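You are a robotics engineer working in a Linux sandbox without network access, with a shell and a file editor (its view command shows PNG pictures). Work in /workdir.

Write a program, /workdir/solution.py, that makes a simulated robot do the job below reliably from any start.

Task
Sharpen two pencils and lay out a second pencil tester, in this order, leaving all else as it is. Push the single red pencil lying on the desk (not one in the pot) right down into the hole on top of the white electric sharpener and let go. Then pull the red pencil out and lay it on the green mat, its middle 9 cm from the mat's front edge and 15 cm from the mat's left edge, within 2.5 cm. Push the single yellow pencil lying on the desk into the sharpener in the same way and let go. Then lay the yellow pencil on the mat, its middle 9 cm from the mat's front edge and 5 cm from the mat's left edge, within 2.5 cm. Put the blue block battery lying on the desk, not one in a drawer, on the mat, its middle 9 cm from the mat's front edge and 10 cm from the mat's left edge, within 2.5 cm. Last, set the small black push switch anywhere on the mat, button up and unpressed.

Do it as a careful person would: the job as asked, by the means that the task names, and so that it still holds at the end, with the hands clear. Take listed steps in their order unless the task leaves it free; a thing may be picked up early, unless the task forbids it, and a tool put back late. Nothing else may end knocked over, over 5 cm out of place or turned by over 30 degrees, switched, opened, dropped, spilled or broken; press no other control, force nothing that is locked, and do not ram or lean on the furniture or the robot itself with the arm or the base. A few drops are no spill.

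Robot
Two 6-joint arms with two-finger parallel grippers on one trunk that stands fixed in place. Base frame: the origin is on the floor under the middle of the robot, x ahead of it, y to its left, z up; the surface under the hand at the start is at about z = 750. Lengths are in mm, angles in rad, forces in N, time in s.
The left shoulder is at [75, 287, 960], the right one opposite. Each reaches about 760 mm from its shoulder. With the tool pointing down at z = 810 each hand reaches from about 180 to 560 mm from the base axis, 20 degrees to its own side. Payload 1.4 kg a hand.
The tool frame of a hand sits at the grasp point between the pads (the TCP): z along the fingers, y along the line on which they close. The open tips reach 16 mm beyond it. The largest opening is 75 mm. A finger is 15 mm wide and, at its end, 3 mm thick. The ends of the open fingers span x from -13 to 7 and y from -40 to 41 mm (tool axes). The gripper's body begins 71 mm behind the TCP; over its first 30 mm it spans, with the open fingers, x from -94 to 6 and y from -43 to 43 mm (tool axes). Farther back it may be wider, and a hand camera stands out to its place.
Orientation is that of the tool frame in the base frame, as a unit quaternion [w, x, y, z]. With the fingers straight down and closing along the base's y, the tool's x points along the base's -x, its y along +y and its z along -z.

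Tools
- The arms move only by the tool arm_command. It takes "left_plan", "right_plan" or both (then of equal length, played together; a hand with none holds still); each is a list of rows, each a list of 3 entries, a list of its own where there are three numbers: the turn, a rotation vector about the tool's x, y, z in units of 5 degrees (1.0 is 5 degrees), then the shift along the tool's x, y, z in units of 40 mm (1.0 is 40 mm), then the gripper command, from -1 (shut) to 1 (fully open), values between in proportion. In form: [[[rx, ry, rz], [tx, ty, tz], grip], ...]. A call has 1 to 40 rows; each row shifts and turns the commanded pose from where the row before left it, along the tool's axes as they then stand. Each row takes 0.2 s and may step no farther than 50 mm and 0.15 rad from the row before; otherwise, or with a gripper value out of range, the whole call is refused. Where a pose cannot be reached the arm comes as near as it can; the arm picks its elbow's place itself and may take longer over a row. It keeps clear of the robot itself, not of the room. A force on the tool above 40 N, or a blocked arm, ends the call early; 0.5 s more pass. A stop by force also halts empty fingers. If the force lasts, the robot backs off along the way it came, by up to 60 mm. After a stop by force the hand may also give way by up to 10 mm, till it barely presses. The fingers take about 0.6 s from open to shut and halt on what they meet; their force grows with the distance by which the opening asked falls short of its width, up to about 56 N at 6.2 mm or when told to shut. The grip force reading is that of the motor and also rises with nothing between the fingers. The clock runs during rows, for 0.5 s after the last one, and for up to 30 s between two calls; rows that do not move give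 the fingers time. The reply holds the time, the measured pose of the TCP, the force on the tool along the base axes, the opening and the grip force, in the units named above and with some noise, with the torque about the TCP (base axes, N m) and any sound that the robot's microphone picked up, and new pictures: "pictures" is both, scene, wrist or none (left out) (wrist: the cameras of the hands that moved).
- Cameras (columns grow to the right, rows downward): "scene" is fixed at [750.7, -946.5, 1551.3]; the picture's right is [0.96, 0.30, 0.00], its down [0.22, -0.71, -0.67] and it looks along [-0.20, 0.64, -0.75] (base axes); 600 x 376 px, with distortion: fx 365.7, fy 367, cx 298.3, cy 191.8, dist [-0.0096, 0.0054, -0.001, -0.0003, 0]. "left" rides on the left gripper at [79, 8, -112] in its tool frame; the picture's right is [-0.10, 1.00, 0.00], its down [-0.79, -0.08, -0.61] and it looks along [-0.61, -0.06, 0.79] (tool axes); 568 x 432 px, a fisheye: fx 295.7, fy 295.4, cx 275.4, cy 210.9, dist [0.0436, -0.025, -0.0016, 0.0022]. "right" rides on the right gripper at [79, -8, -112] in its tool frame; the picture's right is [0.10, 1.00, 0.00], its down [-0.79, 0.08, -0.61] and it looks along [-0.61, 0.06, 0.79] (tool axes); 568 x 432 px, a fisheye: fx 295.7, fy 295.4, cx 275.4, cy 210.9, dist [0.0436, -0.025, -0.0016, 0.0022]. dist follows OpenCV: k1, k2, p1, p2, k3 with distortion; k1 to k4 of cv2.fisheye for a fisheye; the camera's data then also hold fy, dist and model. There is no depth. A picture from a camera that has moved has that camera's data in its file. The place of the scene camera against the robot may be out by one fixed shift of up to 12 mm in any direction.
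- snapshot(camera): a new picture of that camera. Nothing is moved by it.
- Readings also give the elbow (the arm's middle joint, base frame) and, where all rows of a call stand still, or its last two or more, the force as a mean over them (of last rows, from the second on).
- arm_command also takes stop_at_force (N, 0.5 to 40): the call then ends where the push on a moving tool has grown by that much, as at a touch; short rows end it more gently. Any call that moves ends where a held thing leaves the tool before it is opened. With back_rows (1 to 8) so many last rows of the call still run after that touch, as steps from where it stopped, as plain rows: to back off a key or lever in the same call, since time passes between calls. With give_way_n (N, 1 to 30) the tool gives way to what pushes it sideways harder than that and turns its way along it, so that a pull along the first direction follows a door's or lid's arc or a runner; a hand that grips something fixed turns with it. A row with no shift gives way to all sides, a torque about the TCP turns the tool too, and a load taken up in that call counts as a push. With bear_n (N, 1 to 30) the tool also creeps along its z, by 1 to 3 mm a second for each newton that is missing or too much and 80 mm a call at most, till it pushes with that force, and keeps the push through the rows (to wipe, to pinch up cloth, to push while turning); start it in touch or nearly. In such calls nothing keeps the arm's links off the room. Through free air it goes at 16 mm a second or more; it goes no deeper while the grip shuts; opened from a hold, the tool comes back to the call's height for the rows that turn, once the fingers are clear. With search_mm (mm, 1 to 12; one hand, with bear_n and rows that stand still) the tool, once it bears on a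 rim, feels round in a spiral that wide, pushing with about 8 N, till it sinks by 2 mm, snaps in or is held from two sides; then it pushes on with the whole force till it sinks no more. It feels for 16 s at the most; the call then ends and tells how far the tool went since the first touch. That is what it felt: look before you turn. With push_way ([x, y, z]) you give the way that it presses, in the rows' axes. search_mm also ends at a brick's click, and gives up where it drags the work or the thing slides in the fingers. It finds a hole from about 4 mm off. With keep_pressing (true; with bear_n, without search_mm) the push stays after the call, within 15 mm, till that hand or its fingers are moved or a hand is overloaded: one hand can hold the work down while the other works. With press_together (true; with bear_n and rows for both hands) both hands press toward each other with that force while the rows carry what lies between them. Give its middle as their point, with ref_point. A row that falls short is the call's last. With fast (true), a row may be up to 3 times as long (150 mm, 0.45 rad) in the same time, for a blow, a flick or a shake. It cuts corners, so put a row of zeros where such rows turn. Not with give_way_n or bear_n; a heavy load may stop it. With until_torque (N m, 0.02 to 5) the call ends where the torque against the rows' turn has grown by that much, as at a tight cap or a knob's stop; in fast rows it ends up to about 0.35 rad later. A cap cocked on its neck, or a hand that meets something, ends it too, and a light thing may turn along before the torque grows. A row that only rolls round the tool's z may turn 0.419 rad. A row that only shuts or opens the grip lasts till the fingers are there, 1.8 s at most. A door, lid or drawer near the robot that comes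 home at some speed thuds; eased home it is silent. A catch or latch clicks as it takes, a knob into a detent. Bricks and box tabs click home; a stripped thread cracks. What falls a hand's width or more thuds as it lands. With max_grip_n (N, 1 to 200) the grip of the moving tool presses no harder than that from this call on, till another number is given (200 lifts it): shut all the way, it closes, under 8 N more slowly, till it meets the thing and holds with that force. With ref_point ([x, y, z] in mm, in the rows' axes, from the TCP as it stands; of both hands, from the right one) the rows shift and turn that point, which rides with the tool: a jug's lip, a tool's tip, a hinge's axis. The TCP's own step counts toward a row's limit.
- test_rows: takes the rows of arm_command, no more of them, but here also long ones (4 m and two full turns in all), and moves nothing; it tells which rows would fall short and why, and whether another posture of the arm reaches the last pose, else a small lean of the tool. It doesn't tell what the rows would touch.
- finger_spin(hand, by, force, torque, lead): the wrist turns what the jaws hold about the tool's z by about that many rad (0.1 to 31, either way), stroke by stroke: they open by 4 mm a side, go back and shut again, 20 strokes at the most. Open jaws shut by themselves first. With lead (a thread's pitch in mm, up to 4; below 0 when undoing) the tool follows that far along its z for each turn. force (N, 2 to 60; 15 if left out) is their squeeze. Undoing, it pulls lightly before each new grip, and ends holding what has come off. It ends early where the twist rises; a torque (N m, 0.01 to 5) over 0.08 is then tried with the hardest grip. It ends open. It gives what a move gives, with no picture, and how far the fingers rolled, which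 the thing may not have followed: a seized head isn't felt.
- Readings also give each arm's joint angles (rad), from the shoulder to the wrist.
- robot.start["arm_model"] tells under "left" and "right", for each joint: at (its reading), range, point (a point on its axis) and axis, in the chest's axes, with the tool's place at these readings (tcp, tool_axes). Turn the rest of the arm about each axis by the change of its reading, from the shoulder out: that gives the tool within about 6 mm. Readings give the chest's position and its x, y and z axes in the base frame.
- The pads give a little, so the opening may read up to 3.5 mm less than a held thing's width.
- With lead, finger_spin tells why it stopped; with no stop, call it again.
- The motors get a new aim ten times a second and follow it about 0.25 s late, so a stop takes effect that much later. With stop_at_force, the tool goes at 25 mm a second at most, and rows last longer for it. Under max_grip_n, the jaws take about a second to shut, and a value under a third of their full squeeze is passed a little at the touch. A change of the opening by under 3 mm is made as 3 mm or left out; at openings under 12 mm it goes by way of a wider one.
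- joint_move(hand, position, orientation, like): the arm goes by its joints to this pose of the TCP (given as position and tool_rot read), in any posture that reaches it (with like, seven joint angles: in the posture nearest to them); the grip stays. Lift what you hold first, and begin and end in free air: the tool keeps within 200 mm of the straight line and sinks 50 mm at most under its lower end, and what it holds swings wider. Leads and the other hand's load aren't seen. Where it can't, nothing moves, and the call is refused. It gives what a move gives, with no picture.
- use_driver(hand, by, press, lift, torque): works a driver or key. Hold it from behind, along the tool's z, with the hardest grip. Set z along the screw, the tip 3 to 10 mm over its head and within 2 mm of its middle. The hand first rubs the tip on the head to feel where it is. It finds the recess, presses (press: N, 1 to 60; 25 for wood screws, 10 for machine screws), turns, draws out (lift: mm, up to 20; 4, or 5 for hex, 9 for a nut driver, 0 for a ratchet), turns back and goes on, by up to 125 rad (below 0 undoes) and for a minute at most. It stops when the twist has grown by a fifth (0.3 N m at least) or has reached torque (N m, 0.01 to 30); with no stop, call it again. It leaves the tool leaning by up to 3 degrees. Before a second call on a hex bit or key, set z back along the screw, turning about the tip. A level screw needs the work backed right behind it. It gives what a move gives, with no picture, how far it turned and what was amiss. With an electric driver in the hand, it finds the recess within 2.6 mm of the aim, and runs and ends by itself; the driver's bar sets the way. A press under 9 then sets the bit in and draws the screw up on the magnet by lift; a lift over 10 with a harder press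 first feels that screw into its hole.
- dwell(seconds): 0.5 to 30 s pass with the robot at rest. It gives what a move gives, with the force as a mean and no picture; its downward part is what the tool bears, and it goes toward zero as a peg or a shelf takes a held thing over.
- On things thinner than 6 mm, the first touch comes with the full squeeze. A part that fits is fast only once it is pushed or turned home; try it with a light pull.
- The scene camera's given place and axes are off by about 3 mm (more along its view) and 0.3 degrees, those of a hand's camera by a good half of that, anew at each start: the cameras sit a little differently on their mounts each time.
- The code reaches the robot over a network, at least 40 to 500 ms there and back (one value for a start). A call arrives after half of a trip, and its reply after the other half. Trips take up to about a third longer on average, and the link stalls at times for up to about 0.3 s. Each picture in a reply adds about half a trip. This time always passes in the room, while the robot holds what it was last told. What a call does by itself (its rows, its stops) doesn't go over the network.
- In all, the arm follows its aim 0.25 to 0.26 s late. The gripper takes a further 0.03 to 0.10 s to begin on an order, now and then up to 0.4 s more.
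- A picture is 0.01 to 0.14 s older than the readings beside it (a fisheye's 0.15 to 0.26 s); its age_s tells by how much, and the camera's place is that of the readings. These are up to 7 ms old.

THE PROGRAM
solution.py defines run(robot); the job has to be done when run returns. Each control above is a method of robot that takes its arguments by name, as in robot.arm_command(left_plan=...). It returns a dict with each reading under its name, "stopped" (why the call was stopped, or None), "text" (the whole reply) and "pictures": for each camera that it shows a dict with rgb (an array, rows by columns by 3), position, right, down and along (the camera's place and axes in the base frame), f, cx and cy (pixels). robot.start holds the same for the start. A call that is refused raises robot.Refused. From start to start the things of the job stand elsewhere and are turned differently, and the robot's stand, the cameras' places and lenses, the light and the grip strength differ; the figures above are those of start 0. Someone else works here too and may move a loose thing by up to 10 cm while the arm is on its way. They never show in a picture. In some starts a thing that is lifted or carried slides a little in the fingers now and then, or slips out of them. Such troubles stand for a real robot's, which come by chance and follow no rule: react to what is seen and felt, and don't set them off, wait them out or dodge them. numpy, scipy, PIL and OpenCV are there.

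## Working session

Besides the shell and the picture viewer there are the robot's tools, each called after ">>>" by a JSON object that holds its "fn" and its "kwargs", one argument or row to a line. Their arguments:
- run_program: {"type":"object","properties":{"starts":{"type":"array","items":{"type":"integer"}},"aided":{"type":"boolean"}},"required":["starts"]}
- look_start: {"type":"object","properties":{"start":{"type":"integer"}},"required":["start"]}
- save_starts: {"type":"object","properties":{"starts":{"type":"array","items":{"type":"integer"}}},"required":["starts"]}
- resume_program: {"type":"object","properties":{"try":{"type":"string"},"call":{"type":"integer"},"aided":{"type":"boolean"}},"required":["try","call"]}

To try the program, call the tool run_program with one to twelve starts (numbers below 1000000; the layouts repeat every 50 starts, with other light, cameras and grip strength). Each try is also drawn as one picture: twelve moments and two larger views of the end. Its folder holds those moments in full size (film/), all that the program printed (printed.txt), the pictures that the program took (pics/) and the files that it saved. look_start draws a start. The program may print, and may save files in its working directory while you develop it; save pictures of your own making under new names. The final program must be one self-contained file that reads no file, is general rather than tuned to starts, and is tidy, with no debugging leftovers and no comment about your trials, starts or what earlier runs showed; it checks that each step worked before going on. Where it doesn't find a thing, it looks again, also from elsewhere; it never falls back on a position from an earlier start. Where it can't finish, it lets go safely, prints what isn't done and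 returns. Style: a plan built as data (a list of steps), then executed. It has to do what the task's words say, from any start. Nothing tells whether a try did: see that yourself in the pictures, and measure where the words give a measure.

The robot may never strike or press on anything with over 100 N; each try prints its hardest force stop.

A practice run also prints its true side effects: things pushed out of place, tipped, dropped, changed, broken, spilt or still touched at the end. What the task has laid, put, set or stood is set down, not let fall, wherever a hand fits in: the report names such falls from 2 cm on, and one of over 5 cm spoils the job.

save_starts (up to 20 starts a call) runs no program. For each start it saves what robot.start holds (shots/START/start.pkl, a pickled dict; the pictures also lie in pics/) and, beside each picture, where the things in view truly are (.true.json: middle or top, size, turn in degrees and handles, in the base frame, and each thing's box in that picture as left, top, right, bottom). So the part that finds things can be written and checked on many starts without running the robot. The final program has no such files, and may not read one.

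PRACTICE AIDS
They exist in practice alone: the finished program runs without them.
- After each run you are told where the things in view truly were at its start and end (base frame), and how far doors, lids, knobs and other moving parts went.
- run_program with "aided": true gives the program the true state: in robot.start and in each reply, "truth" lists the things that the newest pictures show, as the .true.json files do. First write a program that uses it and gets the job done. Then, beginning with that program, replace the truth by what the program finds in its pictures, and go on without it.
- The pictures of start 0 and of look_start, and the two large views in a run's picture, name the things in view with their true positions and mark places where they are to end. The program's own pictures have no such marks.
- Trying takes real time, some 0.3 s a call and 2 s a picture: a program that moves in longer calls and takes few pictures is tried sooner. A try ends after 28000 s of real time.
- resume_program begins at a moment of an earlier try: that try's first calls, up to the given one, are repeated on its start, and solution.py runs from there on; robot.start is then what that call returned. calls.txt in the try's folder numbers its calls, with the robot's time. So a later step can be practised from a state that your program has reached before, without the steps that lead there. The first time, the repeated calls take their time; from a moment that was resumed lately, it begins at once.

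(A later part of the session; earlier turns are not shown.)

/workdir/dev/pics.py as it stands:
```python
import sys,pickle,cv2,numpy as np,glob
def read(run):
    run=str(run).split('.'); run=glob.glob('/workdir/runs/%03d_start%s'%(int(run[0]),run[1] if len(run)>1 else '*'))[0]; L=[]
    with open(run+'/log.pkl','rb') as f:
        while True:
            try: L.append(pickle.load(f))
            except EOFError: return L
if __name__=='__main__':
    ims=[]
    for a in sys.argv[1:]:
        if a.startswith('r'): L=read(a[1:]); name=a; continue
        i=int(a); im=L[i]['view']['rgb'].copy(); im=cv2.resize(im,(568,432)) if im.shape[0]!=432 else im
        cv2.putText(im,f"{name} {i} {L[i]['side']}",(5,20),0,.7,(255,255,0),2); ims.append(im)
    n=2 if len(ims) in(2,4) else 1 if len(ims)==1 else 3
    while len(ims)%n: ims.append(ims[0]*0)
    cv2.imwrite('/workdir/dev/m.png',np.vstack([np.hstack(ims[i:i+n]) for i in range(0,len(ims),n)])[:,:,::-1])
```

>>> {"fn": "run_program", "kwargs": {
  "starts": [1039,1140,1241,1342,1443,1544,1645,1746,1847,1948,2049,2102],
  "aided": false
}}

```text
start 1039: the program ran to its end; ended at 330 s after 189 calls; force stops 0; side effects: none; picture: runs/021_start1039/film.png
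truly, at the start (base frame, mm): blunt pencil middle [397.0, -42.0, 753.0], turned -45.0 degrees; sharpener hole top [679.0, -14.0, 810.0], turned -135.0 degrees; craft mat middle [471.0, -471.0, 751.0], turned -135.0 degrees; blunt pencil middle [472.0, 6.0, 753.0], turned 135.0 degrees; block battery middle [406.0, -123.0, 759.0], turned -135.0 degrees; push switch middle [302.0, 78.0, 753.0], turned -149.0 degrees; tape strip middle [249.0, -457.0, 754.0], its own corners [[242.0, -436.0, 754.0], [228.0, -449.0, 754.0], [255.0, -477.0, 758.0], [269.0, -464.0, 758.0]], 100% lying open; glued pencil middle [480.0, -412.0, 762.0], turned -36.0 degrees; glued pencil middle [502.0, -385.0, 762.0], turned -36.0 degrees; wire middle [499.0, -401.0, 772.0]; tape strip middle [227.0, -481.0, 754.0], its own corners [[219.0, -461.0, 754.0], [206.0, -475.0, 754.0], [234.0, -501.0, 758.0], [247.0, -488.0, 758.0]], 100% lying open; release card middle [227.0, -482.0, 753.0], turned -132.0 degrees; taped battery middle [503.0, -407.0, 762.0], turned -126.0 degrees; tape strip middle [205.0, -506.0, 754.0], its own corners [[195.0, -486.0, 754.0], [183.0, -501.0, 754.0], [214.0, -525.0, 758.0], [226.0, -511.0, 758.0]], 100% lying open; battery clip middle [525.0, -423.0, 762.0], turned -126.0 degrees; wire middle [443.0, -520.0, 754.0]
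truly, at the end (base frame, mm): blunt pencil middle [481.0, -266.0, 756.0], turned -57.0 degrees; sharpener hole top [679.0, -14.0, 810.0], turned -135.0 degrees; craft mat middle [471.0, -471.0, 751.0], turned -135.0 degrees; blunt pencil middle [552.0, -200.0, 756.0], turned -57.0 degrees; block battery middle [520.0, -236.0, 762.0], turned -134.0 degrees; push switch middle [422.0, -254.0, 756.0], turned 135.0 degrees; release card middle [227.0, -482.0, 753.0], turned -132.0 degrees; push switch button middle [422.0, -254.0, 762.0], slid to -0.0 (shut 0.0, open 2.0); led middle [146.0, -524.0, 756.0], turned -115.0 degrees; glued pencil middle [480.0, -412.0, 762.0], turned -36.0 degrees; wire middle [499.0, -401.0, 772.0]; glued pencil middle [502.0, -385.0, 762.0], turned -36.0 degrees; pencil middle [244.0, -590.0, 756.0], turned -47.0 degrees; brass wool tin middle [67.0, -527.0, 766.0], turned -135.0 degrees; taped battery middle [503.0, -407.0, 762.0], turned -126.0 degrees; pencil middle [226.0, -615.0, 756.0], turned -43.0 degrees
truly, parts that move: shavings drawer slides from 0 (shut) to 48 (open) mm: 0 at the start, 0 to 0 on the way, 0 at the end; push switch button slides from 0 (shut) to 2 (open) mm: -0 at the start, -0 to -0 on the way, -0 at the end; middle right parts cabinet drawer slides from 0 (shut) to 125 (open) mm: 0 at the start, 0 to 0 on the way, 0 at the end; top right parts cabinet drawer slides from 0 (shut) to 125 (open) mm: 0 at the start, 0 to 0 on the way, 0 at the end; sharpener power switch turns from -10 (shut) to 10 (open) degrees: 10 at the start, 10 to 10 on the way, 10 at the end; lamp button slides from 0 (shut) to 3 (open) mm: -0 at the start, -0 to -0 on the way, -0 at the end

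start 1140: the program ran to its end; ended at 311 s after 177 calls; force stops 0; side effects: none; picture: runs/021_start1140/film.png
truly, at the start (base frame, mm): blunt pencil middle [349.0, -54.0, 753.0], turned 0.0 degrees; sharpener hole top [490.0, 120.0, 810.0], turned -90.0 degrees; craft mat middle [666.0, -350.0, 751.0], turned -90.0 degrees; blunt pencil middle [332.0, 24.0, 753.0], turned 180.0 degrees; block battery middle [374.0, -150.0, 759.0], turned -90.0 degrees; push switch middle [206.0, -204.0, 753.0], turned -114.0 degrees; electric pencil sharpener middle [490.0, 120.0, 798.0], turned -90.0 degrees; shavings drawer middle [475.0, 120.0, 764.0], slid to 0.0 (shut 0.0, open 48.0); beech block middle [403.0, 261.0, 754.0], turned -103.0 degrees; acrylic bar middle [437.0, 244.0, 752.0], turned -88.0 degrees; steel bar middle [471.0, 268.0, 752.0], turned -96.0 degrees; copper strip middle [505.0, 250.0, 751.0], turned -81.0 degrees; glued pencil middle [627.0, -268.0, 762.0], turned 9.0 degrees; glued pencil middle [631.0, -302.0, 762.0], turned 9.0 degrees; release card middle [501.0, -530.0, 753.0], turned -87.0 degrees; taped battery middle [644.0, -282.0, 762.0], turned -81.0 degrees
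truly, at the end (base frame, mm): blunt pencil middle [535.0, -195.0, 756.0], turned 0.0 degrees; sharpener hole top [490.0, 120.0, 810.0], turned -90.0 degrees; craft mat middle [666.0, -350.0, 751.0], turned -90.0 degrees; blunt pencil middle [532.0, -97.0, 756.0], turned 0.0 degrees; block battery middle [533.0, -152.0, 762.0], turned -90.0 degrees; push switch middle [479.0, -254.0, 756.0], turned -89.0 degrees; tester button middle [267.0, 500.0, 777.0], slid to -0.0 (shut 0.0, open 2.0); finished pencil tester middle [272.0, 500.0, 762.0], turned -90.0 degrees; beech block middle [403.0, 261.0, 754.0], turned -103.0 degrees; glass test dish middle [445.0, 370.0, 765.0], turned -90.0 degrees; water beaker middle [440.0, 475.0, 796.0], turned -90.0 degrees; acrylic bar middle [437.0, 244.0, 752.0], turned -88.0 degrees; steel bar middle [471.0, 268.0, 752.0], turned -96.0 degrees; copper strip middle [505.0, 250.0, 751.0], turned -81.0 degrees; roll of clear tape middle [420.0, 565.0, 759.0], turned -90.0 degrees; electric pencil sharpener middle [490.0, 120.0, 798.0], turned -90.0 degrees
truly, parts that move: shavings drawer slides from 0 (shut) to 48 (open) mm: 0 at the start, 0 to 0 on the way, 0 at the end; push switch button slides from 0 (shut) to 2 (open) mm: -0 at the start, -0 to -0 on the way, -0 at the end; tester button slides from 0 (shut) to 2 (open) mm: -0 at the start, -0 to -0 on the way, -0 at the end; top right parts cabinet drawer slides from 0 (shut) to 125 (open) mm: 0 at the start, 0 to 0 on the way, 0 at the end; middle right parts cabinet drawer slides from 0 (shut) to 125 (open) mm: 0 at the start, 0 to 0 on the way, 0 at the end; sharpener power switch turns from -10 (shut) to 10 (open) degrees: 10 at the start, 10 to 10 on the way, 10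 at the end

start 1241: the program ran to its end; ended at 342 s after 183 calls; force stops 0; side effects: none; picture: runs/021_start1241/film.png
truly, at the start (base frame, mm): blunt pencil middle [354.0, -3.0, 753.0], turned 0.0 degrees; sharpener hole top [540.0, 220.0, 810.0], turned -90.0 degrees; craft mat middle [716.0, -250.0, 751.0], turned -90.0 degrees; blunt pencil middle [372.0, 61.0, 753.0], turned 180.0 degrees; block battery middle [424.0, -50.0, 759.0], turned -90.0 degrees; push switch middle [223.0, -89.0, 753.0], turned -144.0 degrees; electric pencil sharpener middle [540.0, 220.0, 798.0], turned -90.0 degrees; shavings drawer middle [525.0, 220.0, 764.0], slid to 0.0 (shut 0.0, open 48.0); beech block middle [453.0, 361.0, 754.0], turned -103.0 degrees; acrylic bar middle [487.0, 344.0, 752.0], turned -88.0 degrees; glued pencil middle [677.0, -168.0, 762.0], turned 9.0 degrees; glued pencil middle [681.0, -202.0, 762.0], turned 9.0 degrees; wire middle [686.0, -180.0, 772.0]
truly, at the end (base frame, mm): blunt pencil middle [582.0, -106.0, 756.0], turned -3.0 degrees; sharpener hole top [540.0, 220.0, 810.0], turned -90.0 degrees; craft mat middle [716.0, -250.0, 751.0], turned -90.0 degrees; blunt pencil middle [583.0, -1.0, 756.0], turned 0.0 degrees; block battery middle [587.0, -48.0, 762.0], turned -87.0 degrees; push switch middle [532.0, -148.0, 756.0], turned -44.0 degrees; beech block middle [453.0, 361.0, 754.0], turned -103.0 degrees; acrylic bar middle [487.0, 344.0, 752.0], turned -88.0 degrees; finished pencil tester middle [322.0, 600.0, 762.0], turned -90.0 degrees; glass test dish middle [495.0, 470.0, 765.0], turned -90.0 degrees; steel bar middle [521.0, 368.0, 752.0], turned -96.0 degrees; electric pencil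 sharpener middle [540.0, 220.0, 798.0], turned -90.0 degrees; shavings drawer middle [525.0, 220.0, 764.0], slid to 0.0 (shut 0.0, open 48.0); copper strip middle [555.0, 350.0, 751.0], turned -81.0 degrees; water beaker middle [490.0, 575.0, 796.0], turned -90.0 degrees; brass wool tin middle [470.0, -575.0, 766.0], turned -90.0 degrees
truly, parts that move: shavings drawer slides from 0 (shut) to 48 (open) mm: 0 at the start, 0 to 0 on the way, 0 at the end; push switch button slides from 0 (shut) to 2 (open) mm: -0 at the start, -0 to -0 on the way, -0 at the end; top right parts cabinet drawer slides from 0 (shut) to 125 (open) mm: 0 at the start, 0 to 0 on the way, 0 at the end; middle right parts cabinet drawer slides from 0 (shut) to 125 (open) mm: 0 at the start, 0 to 0 on the way, 0 at the end

start 1342: the program ran to its end; ended at 361 s after 167 calls; force stops 0; side effects: none; picture: runs/021_start1342/film.png
truly, at the start (base frame, mm): blunt pencil middle [351.0, 8.0, 753.0], turned 0.0 degrees; sharpener hole top [490.0, 220.0, 810.0], turned -90.0 degrees; craft mat middle [666.0, -250.0, 751.0], turned -90.0 degrees; blunt pencil middle [360.0, 82.0, 753.0], turned 180.0 degrees; block battery middle [374.0, -50.0, 759.0], turned -90.0 degrees; push switch middle [319.0, -143.0, 753.0], turned 5.0 degrees; electric pencil sharpener middle [490.0, 220.0, 798.0], turned -90.0 degrees; shavings drawer middle [475.0, 220.0, 764.0], slid to 0.0 (shut 0.0, open 48.0); beech block middle [403.0, 361.0, 754.0], turned -103.0 degrees; acrylic bar middle [437.0, 344.0, 752.0], turned -88.0 degrees; glued pencil middle [627.0, -168.0, 762.0], turned 9.0 degrees; glued pencil middle [631.0, -202.0, 762.0], turned 9.0 degrees; wire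 middle [636.0, -180.0, 772.0]; release card middle [501.0, -430.0, 753.0], turned -87.0 degrees; taped battery middle [644.0, -182.0, 762.0], turned -81.0 degrees; steel bar middle [471.0, 368.0, 752.0], turned -96.0 degrees
truly, at the end (base frame, mm): blunt pencil middle [531.0, -106.0, 756.0], turned -2.0 degrees; sharpener hole top [490.0, 220.0, 810.0], turned -90.0 degrees; craft mat middle [666.0, -250.0, 751.0], turned -90.0 degrees; blunt pencil middle [530.0, -7.0, 756.0], turned -1.0 degrees; block battery middle [536.0, -46.0, 762.0], turned -90.0 degrees; push switch middle [480.0, -149.0, 756.0], turned 0.0 degrees; beech block middle [403.0, 361.0, 754.0], turned -103.0 degrees; acrylic bar middle [437.0, 344.0, 752.0], turned -88.0 degrees; steel bar middle [471.0, 368.0, 752.0], turned -96.0 degrees; glass test dish middle [445.0, 470.0, 765.0], turned -90.0 degrees; electric pencil sharpener middle [490.0, 220.0, 798.0], turned -90.0 degrees; shavings drawer middle [475.0, 220.0, 764.0], slid to 0.0 (shut 0.0, open 48.0); tape strip middle [499.0, -397.0, 754.0], its own corners [[480.0, -387.0, 754.0], [479.0, -406.0, 754.0], [518.0, -407.0, 758.0], [518.0, -388.0, 758.0]], 100% lying open; finished pencil tester middle [272.0, 600.0, 762.0], turned -90.0 degrees; copper strip middle [505.0, 350.0, 751.0], turned -81.0 degrees; tape strip middle [501.0, -430.0, 754.0], its own corners [[481.0, -421.0, 754.0], [481.0, -440.0, 754.0], [520.0, -439.0, 758.0], [520.0, -420.0, 758.0]], 100% lying open
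truly, parts that move: shavings drawer slides from 0 (shut) to 48 (open) mm: 0 at the start, 0 to 0 on the way, 0 at the end; tester button slides from 0 (shut) to 2 (open) mm: -0 at the start, -0 to -0 on the way, -0 at the end; push switch button slides from 0 (shut) to 2 (open) mm: -0 at the start, -0 to -0 on the way, -0 at the end; top right parts cabinet drawer slides from 0 (shut) to 125 (open) mm: 0 at the start, 0 to 0 on the way, 0 at the end; middle right parts cabinet drawer slides from 0 (shut) to 125 (open) mm: 0 at the start, 0 to 0 on the way, 0 at the end; sharpener power switch turns from -10 (shut) to 10 (open) degrees: 10 at the start, 10 to 10 on the way, 10 at the end

start 1443: the program ran to its end; ended at 312 s after 181 calls; force stops 0; side effects: none; picture: runs/021_start1443/film.png
truly, at the start (base frame, mm): blunt pencil middle [369.0, -91.0, 753.0], turned 0.0 degrees; sharpener hole top [540.0, 120.0, 810.0], turned -90.0 degrees; craft mat middle [716.0, -350.0, 751.0], turned -90.0 degrees; blunt pencil middle [367.0, 29.0, 753.0], turned 180.0 degrees; block battery middle [424.0, -150.0, 759.0], turned -90.0 degrees; push switch middle [350.0, -181.0, 753.0], turned -56.0 degrees; electric pencil sharpener middle [540.0, 120.0, 798.0], turned -90.0 degrees; shavings drawer middle [525.0, 120.0, 764.0], slid to 0.0 (shut 0.0, open 48.0); beech block middle [453.0, 261.0, 754.0], turned -103.0 degrees; acrylic bar middle [487.0, 244.0, 752.0], turned -88.0 degrees; steel bar middle [521.0, 268.0, 752.0], turned -96.0 degrees; copper strip middle [555.0, 250.0, 751.0], turned -81.0 degrees; glued pencil middle [677.0, -268.0, 762.0], turned 9.0 degrees; glued pencil middle [681.0, -302.0, 762.0], turned 9.0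 degrees; taped battery middle [694.0, -282.0, 762.0], turned -81.0 degrees
truly, at the end (base frame, mm): blunt pencil middle [583.0, -197.0, 756.0], turned 159.0 degrees; sharpener hole top [540.0, 120.0, 810.0], turned -90.0 degrees; craft mat middle [716.0, -350.0, 751.0], turned -90.0 degrees; blunt pencil middle [579.0, -100.0, 756.0], turned 0.0 degrees; block battery middle [584.0, -148.0, 762.0], turned -90.0 degrees; push switch middle [532.0, -227.0, 756.0], turned 0.0 degrees; finished pencil tester middle [322.0, 500.0, 762.0], turned -90.0 degrees; beech block middle [453.0, 261.0, 754.0], turned -103.0 degrees; water beaker middle [490.0, 475.0, 796.0], turned -90.0 degrees; glass test dish middle [495.0, 370.0, 765.0], turned -90.0 degrees; acrylic bar middle [487.0, 244.0, 752.0], turned -88.0 degrees; steel bar middle [521.0, 268.0, 752.0], turned -96.0 degrees; roll of clear tape middle [470.0, 565.0, 759.0], turned -90.0 degrees; copper strip middle [555.0, 250.0, 751.0], turned -81.0 degrees; electric pencil sharpener middle [540.0, 120.0, 798.0], turned -90.0 degrees; tape strip middle [549.0, -497.0, 754.0], its own corners [[529.0, -487.0, 754.0], [529.0, -506.0, 754.0], [568.0, -507.0, 758.0], [568.0, -488.0, 758.0]], 100% lying open
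truly, parts that move: shavings drawer slides from 0 (shut) to 48 (open) mm: 0 at the start, 0 to 0 on the way, 0 at the end; push switch button slides from 0 (shut) to 2 (open) mm: -0 at the start, -0 to -0 on the way, -0 at the end; tester button slides from 0 (shut) to 2 (open) mm: -0 at the start, -0 to -0 on the way, -0 at the end; top right parts cabinet drawer slides from 0 (shut) to 125 (open) mm: 0 at the start, 0 to 0 on the way, 0 at the end; sharpener power switch turns from -10 (shut) to 10 (open) degrees: 10 at the start, 10 to 10 on the way, 10 at the end; middle right parts cabinet drawer slides from 0 (shut) to 125 (open) mm: 0 at the start, 0 to 0 on the way, 0 at the end

start 1544: the program ran to its end; ended at 335 s after 177 calls; force stops 0; side effects: none; picture: runs/021_start1544/film.png
truly, at the start (base frame, mm): blunt pencil middle [315.0, -65.0, 753.0], turned 0.0 degrees; sharpener hole top [490.0, 170.0, 810.0], turned -90.0 degrees; craft mat middle [666.0, -300.0, 751.0], turned -90.0 degrees; blunt pencil middle [314.0, 1.0, 753.0], turned 180.0 degrees; block battery middle [374.0, -100.0, 759.0], turned -90.0 degrees; push switch middle [357.0, -164.0, 753.0], turned -48.0 degrees; electric pencil sharpener middle [490.0, 170.0, 798.0], turned -90.0 degrees; shavings drawer middle [475.0, 170.0, 764.0], slid to 0.0 (shut 0.0, open 48.0); beech block middle [403.0, 311.0, 754.0], turned -103.0 degrees; glued pencil middle [627.0, -218.0, 762.0], turned 9.0 degrees; acrylic bar middle [437.0, 294.0, 752.0], turned -88.0 degrees; glued pencil middle [631.0, -252.0, 762.0], turned 9.0 degrees; wire middle [636.0, -230.0, 772.0]; release card middle [501.0, -480.0, 753.0], turned -87.0 degrees; taped battery middle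 [644.0, -232.0, 762.0], turned -81.0 degrees; steel bar middle [471.0, 318.0, 752.0], turned -96.0 degrees
truly, at the end (base frame, mm): blunt pencil middle [530.0, -157.0, 756.0], turned 0.0 degrees; sharpener hole top [490.0, 170.0, 810.0], turned -90.0 degrees; craft mat middle [666.0, -300.0, 751.0], turned -90.0 degrees; blunt pencil middle [528.0, -55.0, 756.0], turned -1.0 degrees; block battery middle [533.0, -99.0, 762.0], turned -90.0 degrees; push switch middle [481.0, -202.0, 756.0], turned 180.0 degrees; beech block middle [403.0, 311.0, 754.0], turned -103.0 degrees; acrylic bar middle [437.0, 294.0, 752.0], turned -88.0 degrees; finished pencil tester middle [272.0, 550.0, 762.0], turned -90.0 degrees; glass test dish middle [445.0, 420.0, 765.0], turned -90.0 degrees; steel bar middle [471.0, 318.0, 752.0], turned -96.0 degrees; water beaker middle [440.0, 525.0, 796.0], turned -90.0 degrees; electric pencil sharpener middle [490.0, 170.0, 798.0], turned -90.0 degrees; push switch button middle [481.0, -202.0, 762.0], slid to -0.0 (shut 0.0, open 2.0); copper strip middle [505.0, 300.0, 751.0], turned -81.0 degrees; tape strip middle [499.0, -447.0, 754.0], its own corners [[480.0, -437.0, 754.0], [479.0, -456.0, 754.0], [518.0, -457.0, 758.0], [518.0, -438.0, 758.0]], 100% lying open
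truly, parts that move: shavings drawer slides from 0 (shut) to 48 (open) mm: 0 at the start, 0 to 0 on the way, 0 at the end; tester button slides from 0 (shut) to 2 (open) mm: -0 at the start, -0 to -0 on the way, -0 at the end; push switch button slides from 0 (shut) to 2 (open) mm: -0 at the start, -0 to -0 on the way, -0 at the end; top right parts cabinet drawer slides from 0 (shut) to 125 (open) mm: 0 at the start, 0 to 0 on the way, 0 at the end; middle right parts cabinet drawer slides from 0 (shut) to 125 (open) mm: 0 at the start, 0 to 0 on the way, 0 at the end; sharpener power switch turns from -10 (shut) to 10 (open) degrees: 10 at the start, 10 to 10 on the way, 10 at the end

start 1645: the program ran to its end; ended at 526 s after 223 calls; force stops 0; side effects: none; picture: runs/021_start1645/film.png
truly, at the start (base frame, mm): blunt pencil middle [342.0, 0.0, 753.0], turned 0.0 degrees; sharpener hole top [490.0, 170.0, 810.0], turned -90.0 degrees; craft mat middle [666.0, -300.0, 751.0], turned -90.0 degrees; blunt pencil middle [363.0, 42.0, 753.0], turned 180.0 degrees; block battery middle [374.0, -100.0, 759.0], turned -90.0 degrees; push switch middle [243.0, -160.0, 753.0], turned 166.0 degrees; electric pencil sharpener middle [490.0, 170.0, 798.0], turned -90.0 degrees; shavings drawer middle [475.0, 170.0, 764.0], slid to 0.0 (shut 0.0, open 48.0); beech block middle [403.0, 311.0, 754.0], turned -103.0 degrees; acrylic bar middle [437.0, 294.0, 752.0], turned -88.0 degrees; release card middle [501.0, -480.0, 753.0], turned -87.0 degrees; glued pencil middle [627.0, -218.0, 762.0], turned 9.0 degrees; glued pencil middle [631.0, -252.0, 762.0], turned 9.0 degrees; taped battery middle [644.0, -232.0, 762.0], turned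 -81.0 degrees; steel bar middle [471.0, 318.0, 752.0], turned -96.0 degrees; copper strip middle [505.0, 300.0, 751.0], turned -81.0 degrees
truly, at the end (base frame, mm): blunt pencil middle [533.0, -154.0, 756.0], turned 157.0 degrees; sharpener hole top [490.0, 170.0, 810.0], turned -90.0 degrees; craft mat middle [666.0, -300.0, 751.0], turned -90.0 degrees; blunt pencil middle [532.0, -51.0, 756.0], turned 0.0 degrees; block battery middle [531.0, -99.0, 762.0], turned -90.0 degrees; push switch middle [170.0, -217.0, 753.0], turned 174.0 degrees; beech block middle [403.0, 311.0, 754.0], turned -103.0 degrees; acrylic bar middle [437.0, 294.0, 752.0], turned -88.0 degrees; finished pencil tester middle [272.0, 550.0, 762.0], turned -90.0 degrees; glass test dish middle [445.0, 420.0, 765.0], turned -90.0 degrees; steel bar middle [471.0, 318.0, 752.0], turned -96.0 degrees; water beaker middle [440.0, 525.0, 796.0], turned -90.0 degrees; electric pencil sharpener middle [490.0, 170.0, 798.0], turned -90.0 degrees; copper strip middle [505.0, 300.0, 751.0], turned -81.0 degrees; shavings drawer middle [475.0, 170.0, 764.0], slid to 0.0 (shut 0.0, open 48.0); release card middle [501.0, -480.0, 753.0], turned -87.0 degrees
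truly, parts that move: shavings drawer slides from 0 (shut) to 48 (open) mm: 0 at the start, 0 to 0 on the way, 0 at the end; tester button slides from 0 (shut) to 2 (open) mm: -0 at the start, -0 to -0 on the way, -0 at the end; push switch button slides from 0 (shut) to 2 (open) mm: -0 at the start, -0 to -0 on the way, -0 at the end; top right parts cabinet drawer slides from 0 (shut) to 125 (open) mm: 0 at the start, 0 to 0 on the way, 0 at the end
Trouble: the push switch is not where it was
Trouble: the push switch is not where it was
Trouble: the push switch is not where it was
Trouble: the push switch is not where it was
Trouble: the push switch is out of both hands' reach
Trouble: the push switch is out of both hands' reach
Trouble: the push switch is out of both hands' reach
Trouble: the push switch is out of both hands' reach
Trouble: the push switch is out of both hands' reach
Trouble: the push switch is out of both hands' reach
Not done: set the push switch on the mat; check the layout

start 1746: the program ran to its end; ended at 359 s after 199 calls; force stops 0; side effects: none; picture: runs/021_start1746/film.png
truly, at the start (base frame, mm): blunt pencil middle [433.0, -46.0, 753.0], turned -45.0 degrees; sharpener hole top [679.0, -14.0, 810.0], turned -135.0 degrees; craft mat middle [471.0, -471.0, 751.0], turned -135.0 degrees; blunt pencil middle [467.0, -6.0, 753.0], turned 135.0 degrees; block battery middle [406.0, -123.0, 759.0], turned -135.0 degrees; push switch middle [341.0, 98.0, 753.0], turned -174.0 degrees; release card middle [227.0, -482.0, 753.0], turned -132.0 degrees; glued pencil middle [502.0, -385.0, 762.0], turned -36.0 degrees; glued pencil middle [480.0, -412.0, 762.0], turned -36.0 degrees; wire middle [499.0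, -401.0, 772.0]; tape strip middle [205.0, -506.0, 754.0], its own corners [[195.0, -486.0, 754.0], [183.0, -501.0, 754.0], [214.0, -525.0, 758.0], [226.0, -511.0, 758.0]], 100% lying open; taped battery middle [503.0, -407.0, 762.0], turned -126.0 degrees; battery clip middle [525.0, -423.0, 762.0], turned -126.0 degrees; led middle [146.0, -524.0, 756.0], turned -115.0 degrees
truly, at the end (base frame, mm): blunt pencil middle [482.0, -265.0, 756.0], turned 135.0 degrees; sharpener hole top [679.0, -14.0, 810.0], turned -135.0 degrees; craft mat middle [471.0, -471.0, 751.0], turned -135.0 degrees; blunt pencil middle [551.0, -199.0, 756.0], turned 135.0 degrees; block battery middle [519.0, -233.0, 762.0], turned -135.0 degrees; push switch middle [409.0, -268.0, 756.0], turned 135.0 degrees; tape strip middle [227.0, -481.0, 754.0], its own corners [[219.0, -461.0, 754.0], [206.0, -475.0, 754.0], [234.0, -501.0, 758.0], [247.0, -488.0, 758.0]], 100% lying open; release card middle [227.0, -482.0, 753.0], turned -132.0 degrees; push switch button middle [409.0, -268.0, 762.0], slid to -0.0 (shut 0.0, open 2.0); tape strip middle [205.0, -506.0, 754.0], its own corners [[195.0, -486.0, 754.0], [183.0, -501.0, 754.0], [214.0, -525.0, 758.0], [226.0, -511.0, 758.0]], 100% lying open; led middle [146.0, -524.0, 756.0], turned -115.0 degrees; glued pencil middle [480.0, -412.0, 762.0], turned -36.0 degrees; wire middle [499.0, -401.0, 772.0]; glued pencil middle [502.0, -385.0, 762.0], turned -36.0 degrees; pencil middle [244.0, -590.0, 756.0], turned -47.0 degrees; brass wool tin middle [67.0, -527.0, 766.0], turned -135.0 degrees
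truly, parts that move: shavings drawer slides from 0 (shut) to 48 (open) mm: 0 at the start, 0 to 0 on the way, 0 at the end; push switch button slides from 0 (shut) to 2 (open) mm: -0 at the start, -0 to -0 on the way, -0 at the end; top right parts cabinet drawer slides from 0 (shut) to 125 (open) mm: 0 at the start, 0 to 0 on the way, 0 at the end; middle right parts cabinet drawer slides from 0 (shut) to 125 (open) mm: 0 at the start, 0 to 0 on the way, 0 at the end; sharpener power switch turns from -10 (shut) to 10 (open) degrees: 10 at the start, 10 to 10 on the way, 10 at the end
Trouble: the yellow pencil is not in the fingers

start 1847: the program ran to its end; ended at 308 s after 173 calls; force stops 0; side effects: none; picture: runs/021_start1847/film.png
truly, at the start (base frame, mm): blunt pencil middle [339.0, 36.0, 753.0], turned 0.0 degrees; sharpener hole top [490.0, 220.0, 810.0], turned -90.0 degrees; craft mat middle [666.0, -250.0, 751.0], turned -90.0 degrees; blunt pencil middle [345.0, 104.0, 753.0], turned 180.0 degrees; block battery middle [374.0, -50.0, 759.0], turned -90.0 degrees; push switch middle [344.0, -175.0, 753.0], turned 48.0 degrees; electric pencil sharpener middle [490.0, 220.0, 798.0], turned -90.0 degrees; shavings drawer middle [475.0, 220.0, 764.0], slid to 0.0 (shut 0.0, open 48.0); glued pencil middle [627.0, -168.0, 762.0], turned 9.0 degrees; beech block middle [403.0, 361.0, 754.0], turned -103.0 degrees; glued pencil middle [631.0, -202.0, 762.0], turned 9.0 degrees; acrylic bar middle [437.0, 344.0, 752.0], turned -88.0 degrees; taped battery middle [644.0, -182.0, 762.0], turned -81.0 degrees; release card middle [501.0, -430.0, 753.0], turned -87.0 degrees; steel bar middle [471.0, 368.0, 752.0],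 turned -96.0 degrees; copper strip middle [505.0, 350.0, 751.0], turned -81.0 degrees
truly, at the end (base frame, mm): blunt pencil middle [536.0, -101.0, 756.0], turned 0.0 degrees; sharpener hole top [490.0, 220.0, 810.0], turned -90.0 degrees; craft mat middle [666.0, -250.0, 751.0], turned -90.0 degrees; blunt pencil middle [533.0, -2.0, 756.0], turned 0.0 degrees; block battery middle [535.0, -48.0, 762.0], turned -90.0 degrees; push switch middle [485.0, -152.0, 756.0], turned -1.0 degrees; beech block middle [403.0, 361.0, 754.0], turned -103.0 degrees; acrylic bar middle [437.0, 344.0, 752.0], turned -88.0 degrees; steel bar middle [471.0, 368.0, 752.0], turned -96.0 degrees; glass test dish middle [445.0, 470.0, 765.0], turned -90.0 degrees; electric pencil sharpener middle [490.0, 220.0, 798.0], turned -90.0 degrees; shavings drawer middle [475.0, 220.0, 764.0], slid to 0.0 (shut 0.0, open 48.0); finished pencil tester middle [272.0, 600.0, 762.0], turned -90.0 degrees; tape strip middle [499.0, -397.0, 754.0], its own corners [[480.0, -387.0, 754.0], [479.0, -406.0, 754.0], [518.0, -407.0, 758.0], [518.0, -388.0, 758.0]], 100% lying open; copper strip middle [505.0, 350.0, 751.0], turned -81.0 degrees; tape strip middle [501.0, -430.0, 754.0], its own corners [[481.0, -421.0, 754.0], [481.0, -440.0, 754.0], [520.0, -439.0, 758.0], [520.0, -420.0, 758.0]], 100% lying open
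truly, parts that move: shavings drawer slides from 0 (shut) to 48 (open) mm: 0 at the start, 0 to 0 on the way, 0 at the end; tester button slides from 0 (shut) to 2 (open) mm: -0 at the start, -0 to -0 on the way, -0 at the end; push switch button slides from 0 (shut) to 2 (open) mm: -0 at the start, -0 to -0 on the way, -0 at the end; top right parts cabinet drawer slides from 0 (shut) to 125 (open) mm: 0 at the start, 0 to 0 on the way, 0 at the end; middle right parts cabinet drawer slides from 0 (shut) to 125 (open) mm: 0 at the start, 0 to 0 on the way, 0 at the end; sharpener power switch turns from -10 (shut) to 10 (open) degrees: 10 at the start, 10 to 10 on the way, 10 at the end

start 1948: the program ran to its end; ended at 379 s after 176 calls; force stops 0; side effects: none; picture: runs/021_start1948/film.png
truly, at the start (base frame, mm): blunt pencil middle [370.0, -109.0, 753.0], turned 0.0 degrees; sharpener hole top [540.0, 120.0, 810.0], turned -90.0 degrees; craft mat middle [716.0, -350.0, 751.0], turned -90.0 degrees; blunt pencil middle [395.0, -36.0, 753.0], turned 180.0 degrees; block battery middle [424.0, -150.0, 759.0], turned -90.0 degrees; push switch middle [322.0, -270.0, 753.0], turned -162.0 degrees; electric pencil sharpener middle [540.0, 120.0, 798.0], turned -90.0 degrees; shavings drawer middle [525.0, 120.0, 764.0], slid to 0.0 (shut 0.0, open 48.0); beech block middle [453.0, 261.0, 754.0], turned -103.0 degrees; acrylic bar middle [487.0, 244.0, 752.0], turned -88.0 degrees; steel bar middle [521.0, 268.0, 752.0], turned -96.0 degrees; copper strip middle [555.0, 250.0, 751.0], turned -81.0 degrees; glued pencil middle [677.0, -268.0, 762.0], turned 9.0 degrees; glued pencil middle [681.0, -302.0, 762.0], turned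 9.0 degrees
truly, at the end (base frame, mm): blunt pencil middle [590.0, -199.0, 756.0], turned 159.0 degrees; sharpener hole top [540.0, 120.0, 810.0], turned -90.0 degrees; craft mat middle [716.0, -350.0, 751.0], turned -90.0 degrees; blunt pencil middle [580.0, -102.0, 756.0], turned -1.0 degrees; block battery middle [586.0, -148.0, 762.0], turned -90.0 degrees; push switch middle [531.0, -247.0, 756.0], turned 179.0 degrees; finished pencil tester middle [322.0, 500.0, 762.0], turned -90.0 degrees; beech block middle [453.0, 261.0, 754.0], turned -103.0 degrees; glass test dish middle [495.0, 370.0, 765.0], turned -90.0 degrees; water beaker middle [490.0, 475.0, 796.0], turned -90.0 degrees; acrylic bar middle [487.0, 244.0, 752.0], turned -88.0 degrees; steel bar middle [521.0, 268.0, 752.0], turned -96.0 degrees; roll of clear tape middle [470.0, 565.0, 759.0], turned -90.0 degrees; copper strip middle [555.0, 250.0, 751.0], turned -81.0 degrees; electric pencil sharpener middle [540.0, 120.0, 798.0], turned -90.0 degrees; tape strip middle [549.0, -497.0, 754.0], its own corners [[529.0, -487.0, 754.0], [529.0, -506.0, 754.0], [568.0, -507.0, 758.0], [568.0, -488.0, 758.0]], 100% lying open
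truly, parts that move: shavings drawer slides from 0 (shut) to 48 (open) mm: 0 at the start, 0 to 0 on the way, 0 at the end; push switch button slides from 0 (shut) to 2 (open) mm: -0 at the start, -0 to -0 on the way, -0 at the end; tester button slides from 0 (shut) to 2 (open) mm: -0 at the start, -0 to -0 on the way, -0 at the end; top right parts cabinet drawer slides from 0 (shut) to 125 (open) mm: 0 at the start, 0 to 0 on the way, 0 at the end

start 2049: the program ran to its end; ended at 326 s after 185 calls; force stops 0; side effects: none; picture: runs/021_start2049/film.png
truly, at the start (base frame, mm): blunt pencil middle [355.0, -16.0, 753.0], turned 0.0 degrees; sharpener hole top [490.0, 170.0, 810.0], turned -90.0 degrees; craft mat middle [666.0, -300.0, 751.0], turned -90.0 degrees; blunt pencil middle [314.0, 6.0, 753.0], turned 180.0 degrees; block battery middle [374.0, -100.0, 759.0], turned -90.0 degrees; push switch middle [262.0, -123.0, 753.0], turned -143.0 degrees; electric pencil sharpener middle [490.0, 170.0, 798.0], turned -90.0 degrees; shavings drawer middle [475.0, 170.0, 764.0], slid to 0.0 (shut 0.0, open 48.0); beech block middle [403.0, 311.0, 754.0], turned -103.0 degrees; acrylic bar middle [437.0, 294.0, 752.0], turned -88.0 degrees; glued pencil middle [627.0, -218.0, 762.0], turned 9.0 degrees; steel bar middle [471.0, 318.0, 752.0], turned -96.0 degrees; wire middle [636.0, -230.0, 772.0]; glued pencil middle [631.0, -252.0, 762.0], turned 9.0 degrees; copper strip middle [505.0, 300.0, 751.0], turned -81.0 degrees; taped battery middle [644.0, -232.0, 762.0], turned -81.0 degrees
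truly, at the end (base frame, mm): blunt pencil middle [535.0, -151.0, 756.0], turned 168.0 degrees; sharpener hole top [491.0, 170.0, 810.0], turned -90.0 degrees; craft mat middle [666.0, -300.0, 751.0], turned -90.0 degrees; blunt pencil middle [533.0, -55.0, 756.0], turned -1.0 degrees; block battery middle [533.0, -97.0, 762.0], turned -90.0 degrees; push switch middle [478.0, -183.0, 756.0], turned -180.0 degrees; beech block middle [403.0, 311.0, 754.0], turned -103.0 degrees; acrylic bar middle [437.0, 294.0, 752.0], turned -88.0 degrees; finished pencil tester middle [272.0, 550.0, 762.0], turned -90.0 degrees; glass test dish middle [445.0, 420.0, 765.0], turned -90.0 degrees; steel bar middle [471.0, 318.0, 752.0], turned -96.0 degrees; water beaker middle [440.0, 525.0, 796.0], turned -90.0 degrees; electric pencil sharpener middle [491.0, 170.0, 798.0], turned -90.0 degrees; copper strip middle [505.0, 300.0, 751.0], turned -81.0 degrees; tape strip middle [499.0, -447.0, 754.0], its own corners [[480.0, -437.0, 754.0], [479.0, -456.0, 754.0], [518.0, -457.0, 758.0], [518.0, -438.0, 758.0]], 100% lying open; shavings drawer middle [476.0, 169.0, 764.0], slid to 0.0 (shut 0.0, open 48.0)
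truly, parts that move: shavings drawer slides from 0 (shut) to 48 (open) mm: 0 at the start, 0 to 0 on the way, 0 at the end; push switch button slides from 0 (shut) to 2 (open) mm: -0 at the start, -0 to -0 on the way, -0 at the end; top right parts cabinet drawer slides from 0 (shut) to 125 (open) mm: 0 at the start, 0 to 0 on the way, 0 at the end; middle right parts cabinet drawer slides from 0 (shut) to 125 (open) mm: 0 at the start, 0 to 0 on the way, 0 at the end; sharpener power switch turns from -10 (shut) to 10 (open) degrees: 10 at the start, 10 to 10 on the way, 10 at the end; lamp button slides from 0 (shut) to 3 (open) mm: -0 at the start, -0 to -0 on the way, -0 at the end

start 2102: the program ran to its end; ended at 347 s after 182 calls; force stops 0; side effects: none; picture: runs/021_start2102/film.png
truly, at the start (base frame, mm): blunt pencil middle [414.0, -67.0, 753.0], turned -45.0 degrees; sharpener hole top [679.0, -14.0, 810.0], turned -135.0 degrees; craft mat middle [471.0, -471.0, 751.0], turned -135.0 degrees; blunt pencil middle [453.0, 1.0, 753.0], turned 135.0 degrees; block battery middle [406.0, -123.0, 759.0], turned -135.0 degrees; push switch middle [262.0, 50.0, 753.0], turned 108.0 degrees; push switch button middle [262.0, 50.0, 759.0], slid to -0.0 (shut 0.0, open 2.0); tape strip middle [249.0, -457.0, 754.0], its own corners [[242.0, -436.0, 754.0], [228.0, -449.0, 754.0], [255.0, -477.0, 758.0], [269.0, -464.0, 758.0]], 100% lying open; glued pencil middle [480.0, -412.0, 762.0], turned -36.0 degrees; wire middle [499.0, -401.0, 772.0]; glued pencil middle [502.0, -385.0, 762.0], turned -36.0 degrees; tape strip middle [227.0, -481.0, 754.0], its own corners [[219.0, -461.0, 754.0], [206.0, -475.0, 754.0], [234.0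, -501.0, 758.0], [247.0, -488.0, 758.0]], 100% lying open; release card middle [227.0, -482.0, 753.0], turned -132.0 degrees; taped battery middle [503.0, -407.0, 762.0], turned -126.0 degrees; tape strip middle [205.0, -506.0, 754.0], its own corners [[195.0, -486.0, 754.0], [183.0, -501.0, 754.0], [214.0, -525.0, 758.0], [226.0, -511.0, 758.0]], 100% lying open; battery clip middle [525.0, -423.0, 762.0], turned -126.0 degrees
truly, at the end (base frame, mm): blunt pencil middle [483.0, -265.0, 756.0], turned -57.0 degrees; sharpener hole top [679.0, -14.0, 810.0], turned -135.0 degrees; craft mat middle [471.0, -471.0, 751.0], turned -135.0 degrees; blunt pencil middle [552.0, -199.0, 756.0], turned -57.0 degrees; block battery middle [520.0, -233.0, 762.0], turned -132.0 degrees; push switch middle [424.0, -254.0, 756.0], turned -45.0 degrees; tape strip middle [227.0, -481.0, 754.0], its own corners [[219.0, -461.0, 754.0], [206.0, -475.0, 754.0], [234.0, -501.0, 758.0], [247.0, -488.0, 758.0]], 100% lying open; release card middle [227.0, -482.0, 753.0], turned -132.0 degrees; tape strip middle [205.0, -506.0, 754.0], its own corners [[195.0, -486.0, 754.0], [183.0, -501.0, 754.0], [214.0, -525.0, 758.0], [226.0, -511.0, 758.0]], 100% lying open; push switch button middle [424.0, -254.0, 762.0], slid to -0.0 (shut 0.0, open 2.0); led middle [146.0, -524.0, 756.0], turned -115.0 degrees; glued pencil middle [480.0, -412.0, 762.0], turned -36.0 degrees; wire middle [499.0, -401.0, 772.0]; pencil middle [244.0, -590.0, 756.0], turned -47.0 degrees; glued pencil middle [502.0, -385.0, 762.0], turned -36.0 degrees; brass wool tin middle [67.0, -527.0, 766.0], turned -135.0 degrees
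truly, parts that move: push switch button slides from 0 (shut) to 2 (open) mm: -0 at the start, -0 to -0 on the way, -0 at the end; shavings drawer slides from 0 (shut) to 48 (open) mm: 0 at the start, 0 to 0 on the way, 0 at the end; middle right parts cabinet drawer slides from 0 (shut) to 125 (open) mm: 0 at the start, 0 to 0 on the way, 0 at the end; top right parts cabinet drawer slides from 0 (shut) to 125 (open) mm: 0 at the start, 0 to 0 on the way, 0 at the end; sharpener power switch turns from -10 (shut) to 10 (open) degrees: 10 at the start, 10 to 10 on the way, 10 at the end; lamp button slides from 0 (shut) to 3 (open) mm: -0 at the start, -0 to -0 on the way, -0 at the end
```

```bash
cd /workdir && python3 dev/summ.py 21 1645 1746 | cut -c1-700; grep -n "push switch\|Trouble\|grip \|look" runs/021_start1645/dev.txt | tail -n 75 | cut -c1-170 | head -60
```

```text
== 021_start1645
   15 l-1/+16 p6(2,-2,-0.2;5N) w6.5 hand[0, -3, 5, -1, 0, 0] near[1.0, -1.2, 8.1] in-11 p7(0,2,0.4;6N) stand[-37.6] true[]
   18 r+1/-0 stand[-36.3] true[] w6.1 p6(-0,-0,0.9;4N)
   26 r+1/-0 p6(-2,-2,0.8;5N) w6.5 hand[-2, 0, -2, 0, 0, 0] near[-1.5, -0.1, 5.2] in-14 p7(1,-0,-2.7;3N) stand[-38.0] true[]
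   29 l-1/+32 stand[-38.0] true[] w6.1 p6(3,-2,1.2;6N)
   33 r-1/+16 p6(2,2,0.1;8N) w25.5 p6(2,0,-0.3;5N)
   65 r-1/-8 !!Trouble: the push switch is not where it was l-1/-8 r-1/+0 !!Trouble: the push switch is not where it was l-1/-8 r-1/+0 !!Trouble: the push switch is not where it was l-1/-8 r-1/+0 !!Trouble: the push switch is not where it was !!Trouble: the push switch is out of both hands' reach !!Trouble: the push switch is out of both hands' reach !!Trouble: the push switch is out of both hands' reach !!Trouble: the push switch is out of both hands' reach !!Trouble: the push switch is out of both hands' reach !!Trouble: the push switch is out of both hands' reach
== 021_start1746
   16 r+1/-0 p6(-2,-0,-2.1;4N) w6.8 hand[0, 0, 2, 2, 0, 0] near[0.2, 0.9, 5.4] in-12 p7(0,0,0.7;4N) stand[-36.1] true[]
   19 r+1/-0 stand[-37.5] true[] w5.7 p9(1,0,-1.2;10N)
   27 r+1/-0 p3(0,-0,-1.6;2N) w6.5 hand[-3, 4, 2, 0, 0, 0] near[0.4, -0.9, 11.0] in-12 p7(-0,1,-1.3;5N) stand[-39.7] true[]
   33 r+1/+8 stand[-40.6] true[] w0.0 !!Trouble: the yellow pencil is not in the fingers stand[-38.9] true[] r+1/-0 stand[-38.2] true[] w6.5 p6(0,-1,-2.7;5N)
   37 r-1/+8 p6(-1,1,-1.9;5N) w25.7 p6(1,-0,-2.0;4N)
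   45 r-1/+8 p9(-0,2,-1.6;7N) w11.9 p6(-1,-0,-2.3;5N)
147:    grip push switch right cost 2.66 z [-0.14  0.   -0.99] x -1.0 along 0.0 [ 27.  24. 133.  26.  84.  36.]
148:      look 35 right 265 [ 2.  -0.   0.2] [-0.2  0.2 -0.1] [0.5 1.1 0.7]
149:      notice push switch 0.93 [-198.7 -158.8    0. ] -13 
153:      look 36 right 268 [ 1.9 -0.9  0.1] [-0.  -0.1 -0.1] [0.6 1.2 0.7]
154:      notice push switch 0.02 [-188.7 -148.8    0. ] 30 
155:      notice push switch 0.68 [-271.  -215.7    0. ] -6 
156:Trouble: the push switch is not where it was
157:      look 37 right 272 [ 0.4 -0.8 -0.2] [ 0.   0.1 -0. ] [1.  1.4 1.5]
158:      notice push switch 0.59 [-133.4 -247.     0. ] -36 
159:      look 38 right 275 [-0.5 -0.1 -0.3] [-0.  -0.   0.1] [0.5 0.9 0.7]
160:      notice push switch 0.61 [-270. -216.    0.] -8 
161:      look 39 right 278 [-0.6 -0.9  0.7] [-0.1  0.1 -0.2] [0.5 0.9 0.6]
162:      notice push switch 0.61 [-269.2 -214.7    0. ] -8 
163:      look 40 right 280 [-1.2 -0.5 -0.9] [ 0.1 -0.6  0.3] [0.5 1.  0.8]
164:      notice push switch 0.6 [-115.3    7.2    0. ] 51 
165:      look 41 right 284 [0.4 0.1 0.8] [0.2 0.  0.1] [1.1 2.1 1.7]
166:      notice push switch 0.71 [-272.1 -216.5    0. ] -8 
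167:      look 42 right 288 [ 0.4 -0.5 -1. ] [ 0.1 -0.2 -0.3] [0.6 1.1 1.1]
168:      notice push switch 0.88 [-271.5 -217.     0. ] -7 
169:      look 43 right 292 [ 0.9 -0.7 -0.1] [-0.1  0.  -0.1] [0.2 0.2 0.2]
170:    grip push switch left cost 6.63 z [-0.14  0.   -0.99] x -1.0 along 0.0 [69. 68. 51. 55. 76. 60.]
171:    grip push switch right cost 0.19 z [ 0.  0. -1.] x -1.0 along 0.0 [51. 46. 90. 41. 89. 47.]
172:      look 44 left 316 no fit
173:      notice push switch 0.1 [-251.5 -227.     0. ] 0 
174:      notice push switch 0.44 [-206.3 -195.7    0. ] 4 
175:Trouble: the push switch is not where it was
176:      look 45 right 325 [-0.3 -0.6  0.1] [-0.1 -0.3 -0.1] [0.8 1.5 1.5]
177:      notice push switch 0.68 [-272.7 -215.7    0. ] -6 
178:      look 46 right 330 [ 0.5 -1.5 -0.4] [ 0.1 -0.1  0. ] [0.8 1.7 1.3]
179:      notice push switch 0.74 [-270.5 -216.5    0. ] -4 
180:      look 47 right 334 [-0.1  1.8  0.6] [-0.1 -0.   0.1] [0.2 0.2 0.2]
181:    grip push switch left cost 7.07 z [-0.14  0.   -0.99] x -1.0 along 0.0 [68. 67. 53. 53. 76. 62.]
182:    grip push switch right cost 0.19 z [ 0.  0. -1.] x -1.0 along 0.0 [51. 46. 90. 41. 89. 47.]
183:      look 48 left 355 no fit
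184:      notice push switch 0.11 [-250.5 -224.5    0. ] 0 
185:      notice push switch 0.46 [-205.  -192.1    0. ] 4 
186:Trouble: the push switch is not where it was
187:      look 49 right 365 [-0.4 -1.  -0.6] [-0.  -0.1 -0.2] [0.8 1.5 1.5]
188:      notice push switch 0.64 [-273.5 -216.5    0. ] 0 
189:      look 50 right 369 [ 0.6 -1.1 -0.5] [ 0.1 -0.1 -0.2] [0.8 1.7 1.4]
190:      notice push switch 0.79 [-270.5 -216.5    0. ] -6 
191:      look 51 right 373 [-0.1  1.3  0.4] [ 0.  -0.   0.1] [0.2 0.2 0.2]
192:    grip push switch left cost 8.0 z [-0.14  0.   -0.99] x -1.0 along 0.0 [68. 67. 51. 55. 76. 61.]
193:    grip push switch right cost 0.19 z [ 0.  0. -1.] x -1.0 along 0.0 [51. 46. 90. 41. 89. 47.]
194:      look 52 left 394 no fit
195:      notice push switch 0.11 [-250.5 -222.5    0. ] 0 
196:      notice push switch 0.53 [-208.7 -259.7    0. ] -44 
197:Trouble: the push switch is not where it was
198:      look 53 right 403 [-0.2 -1.2  0.2] [-0.  -0.1 -0.2] [0.8 1.5 1.5]
199:      notice push switch 0.64 [-273.  -215.5    0. ] -7 
200:      look 54 right 407 [ 0.6 -1.4 -0.9] [ 0.1 -0.1 -0. ] [0.7 1.5 1.3]
201:      notice push switch 0.76 [-270.5 -216.6    0. ] -6 
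202:      look 55 right 411 [-0.6  0.8  0. ] [-0.1 -0.   0.3] [0.2 0.2 0.2]
203:Trouble: the push switch is out of both hands' reach
204:      look 56 right 425 [-1.1  0.4 -0.8] [ 0.1 -0.   0.1] [0.7 1.2 1.2]
205:      notice push switch 0.82 [-271.  -217.6    0. ] -7 
206:      look 57 right 429 [ 1.1 -0.7  0.9] [ 0.2  0.  -0.2] [0.2 0.2 0.2]
207:Trouble: the push switch is out of both hands' reach
208:      look 58 right 444 [-1.1  0.2 -0.5] [-0.  -0.1  0.1] [0.8 1.1 1.2]
209:      notice push switch 0.84 [-271.5 -216.6    0. ] -7 
```

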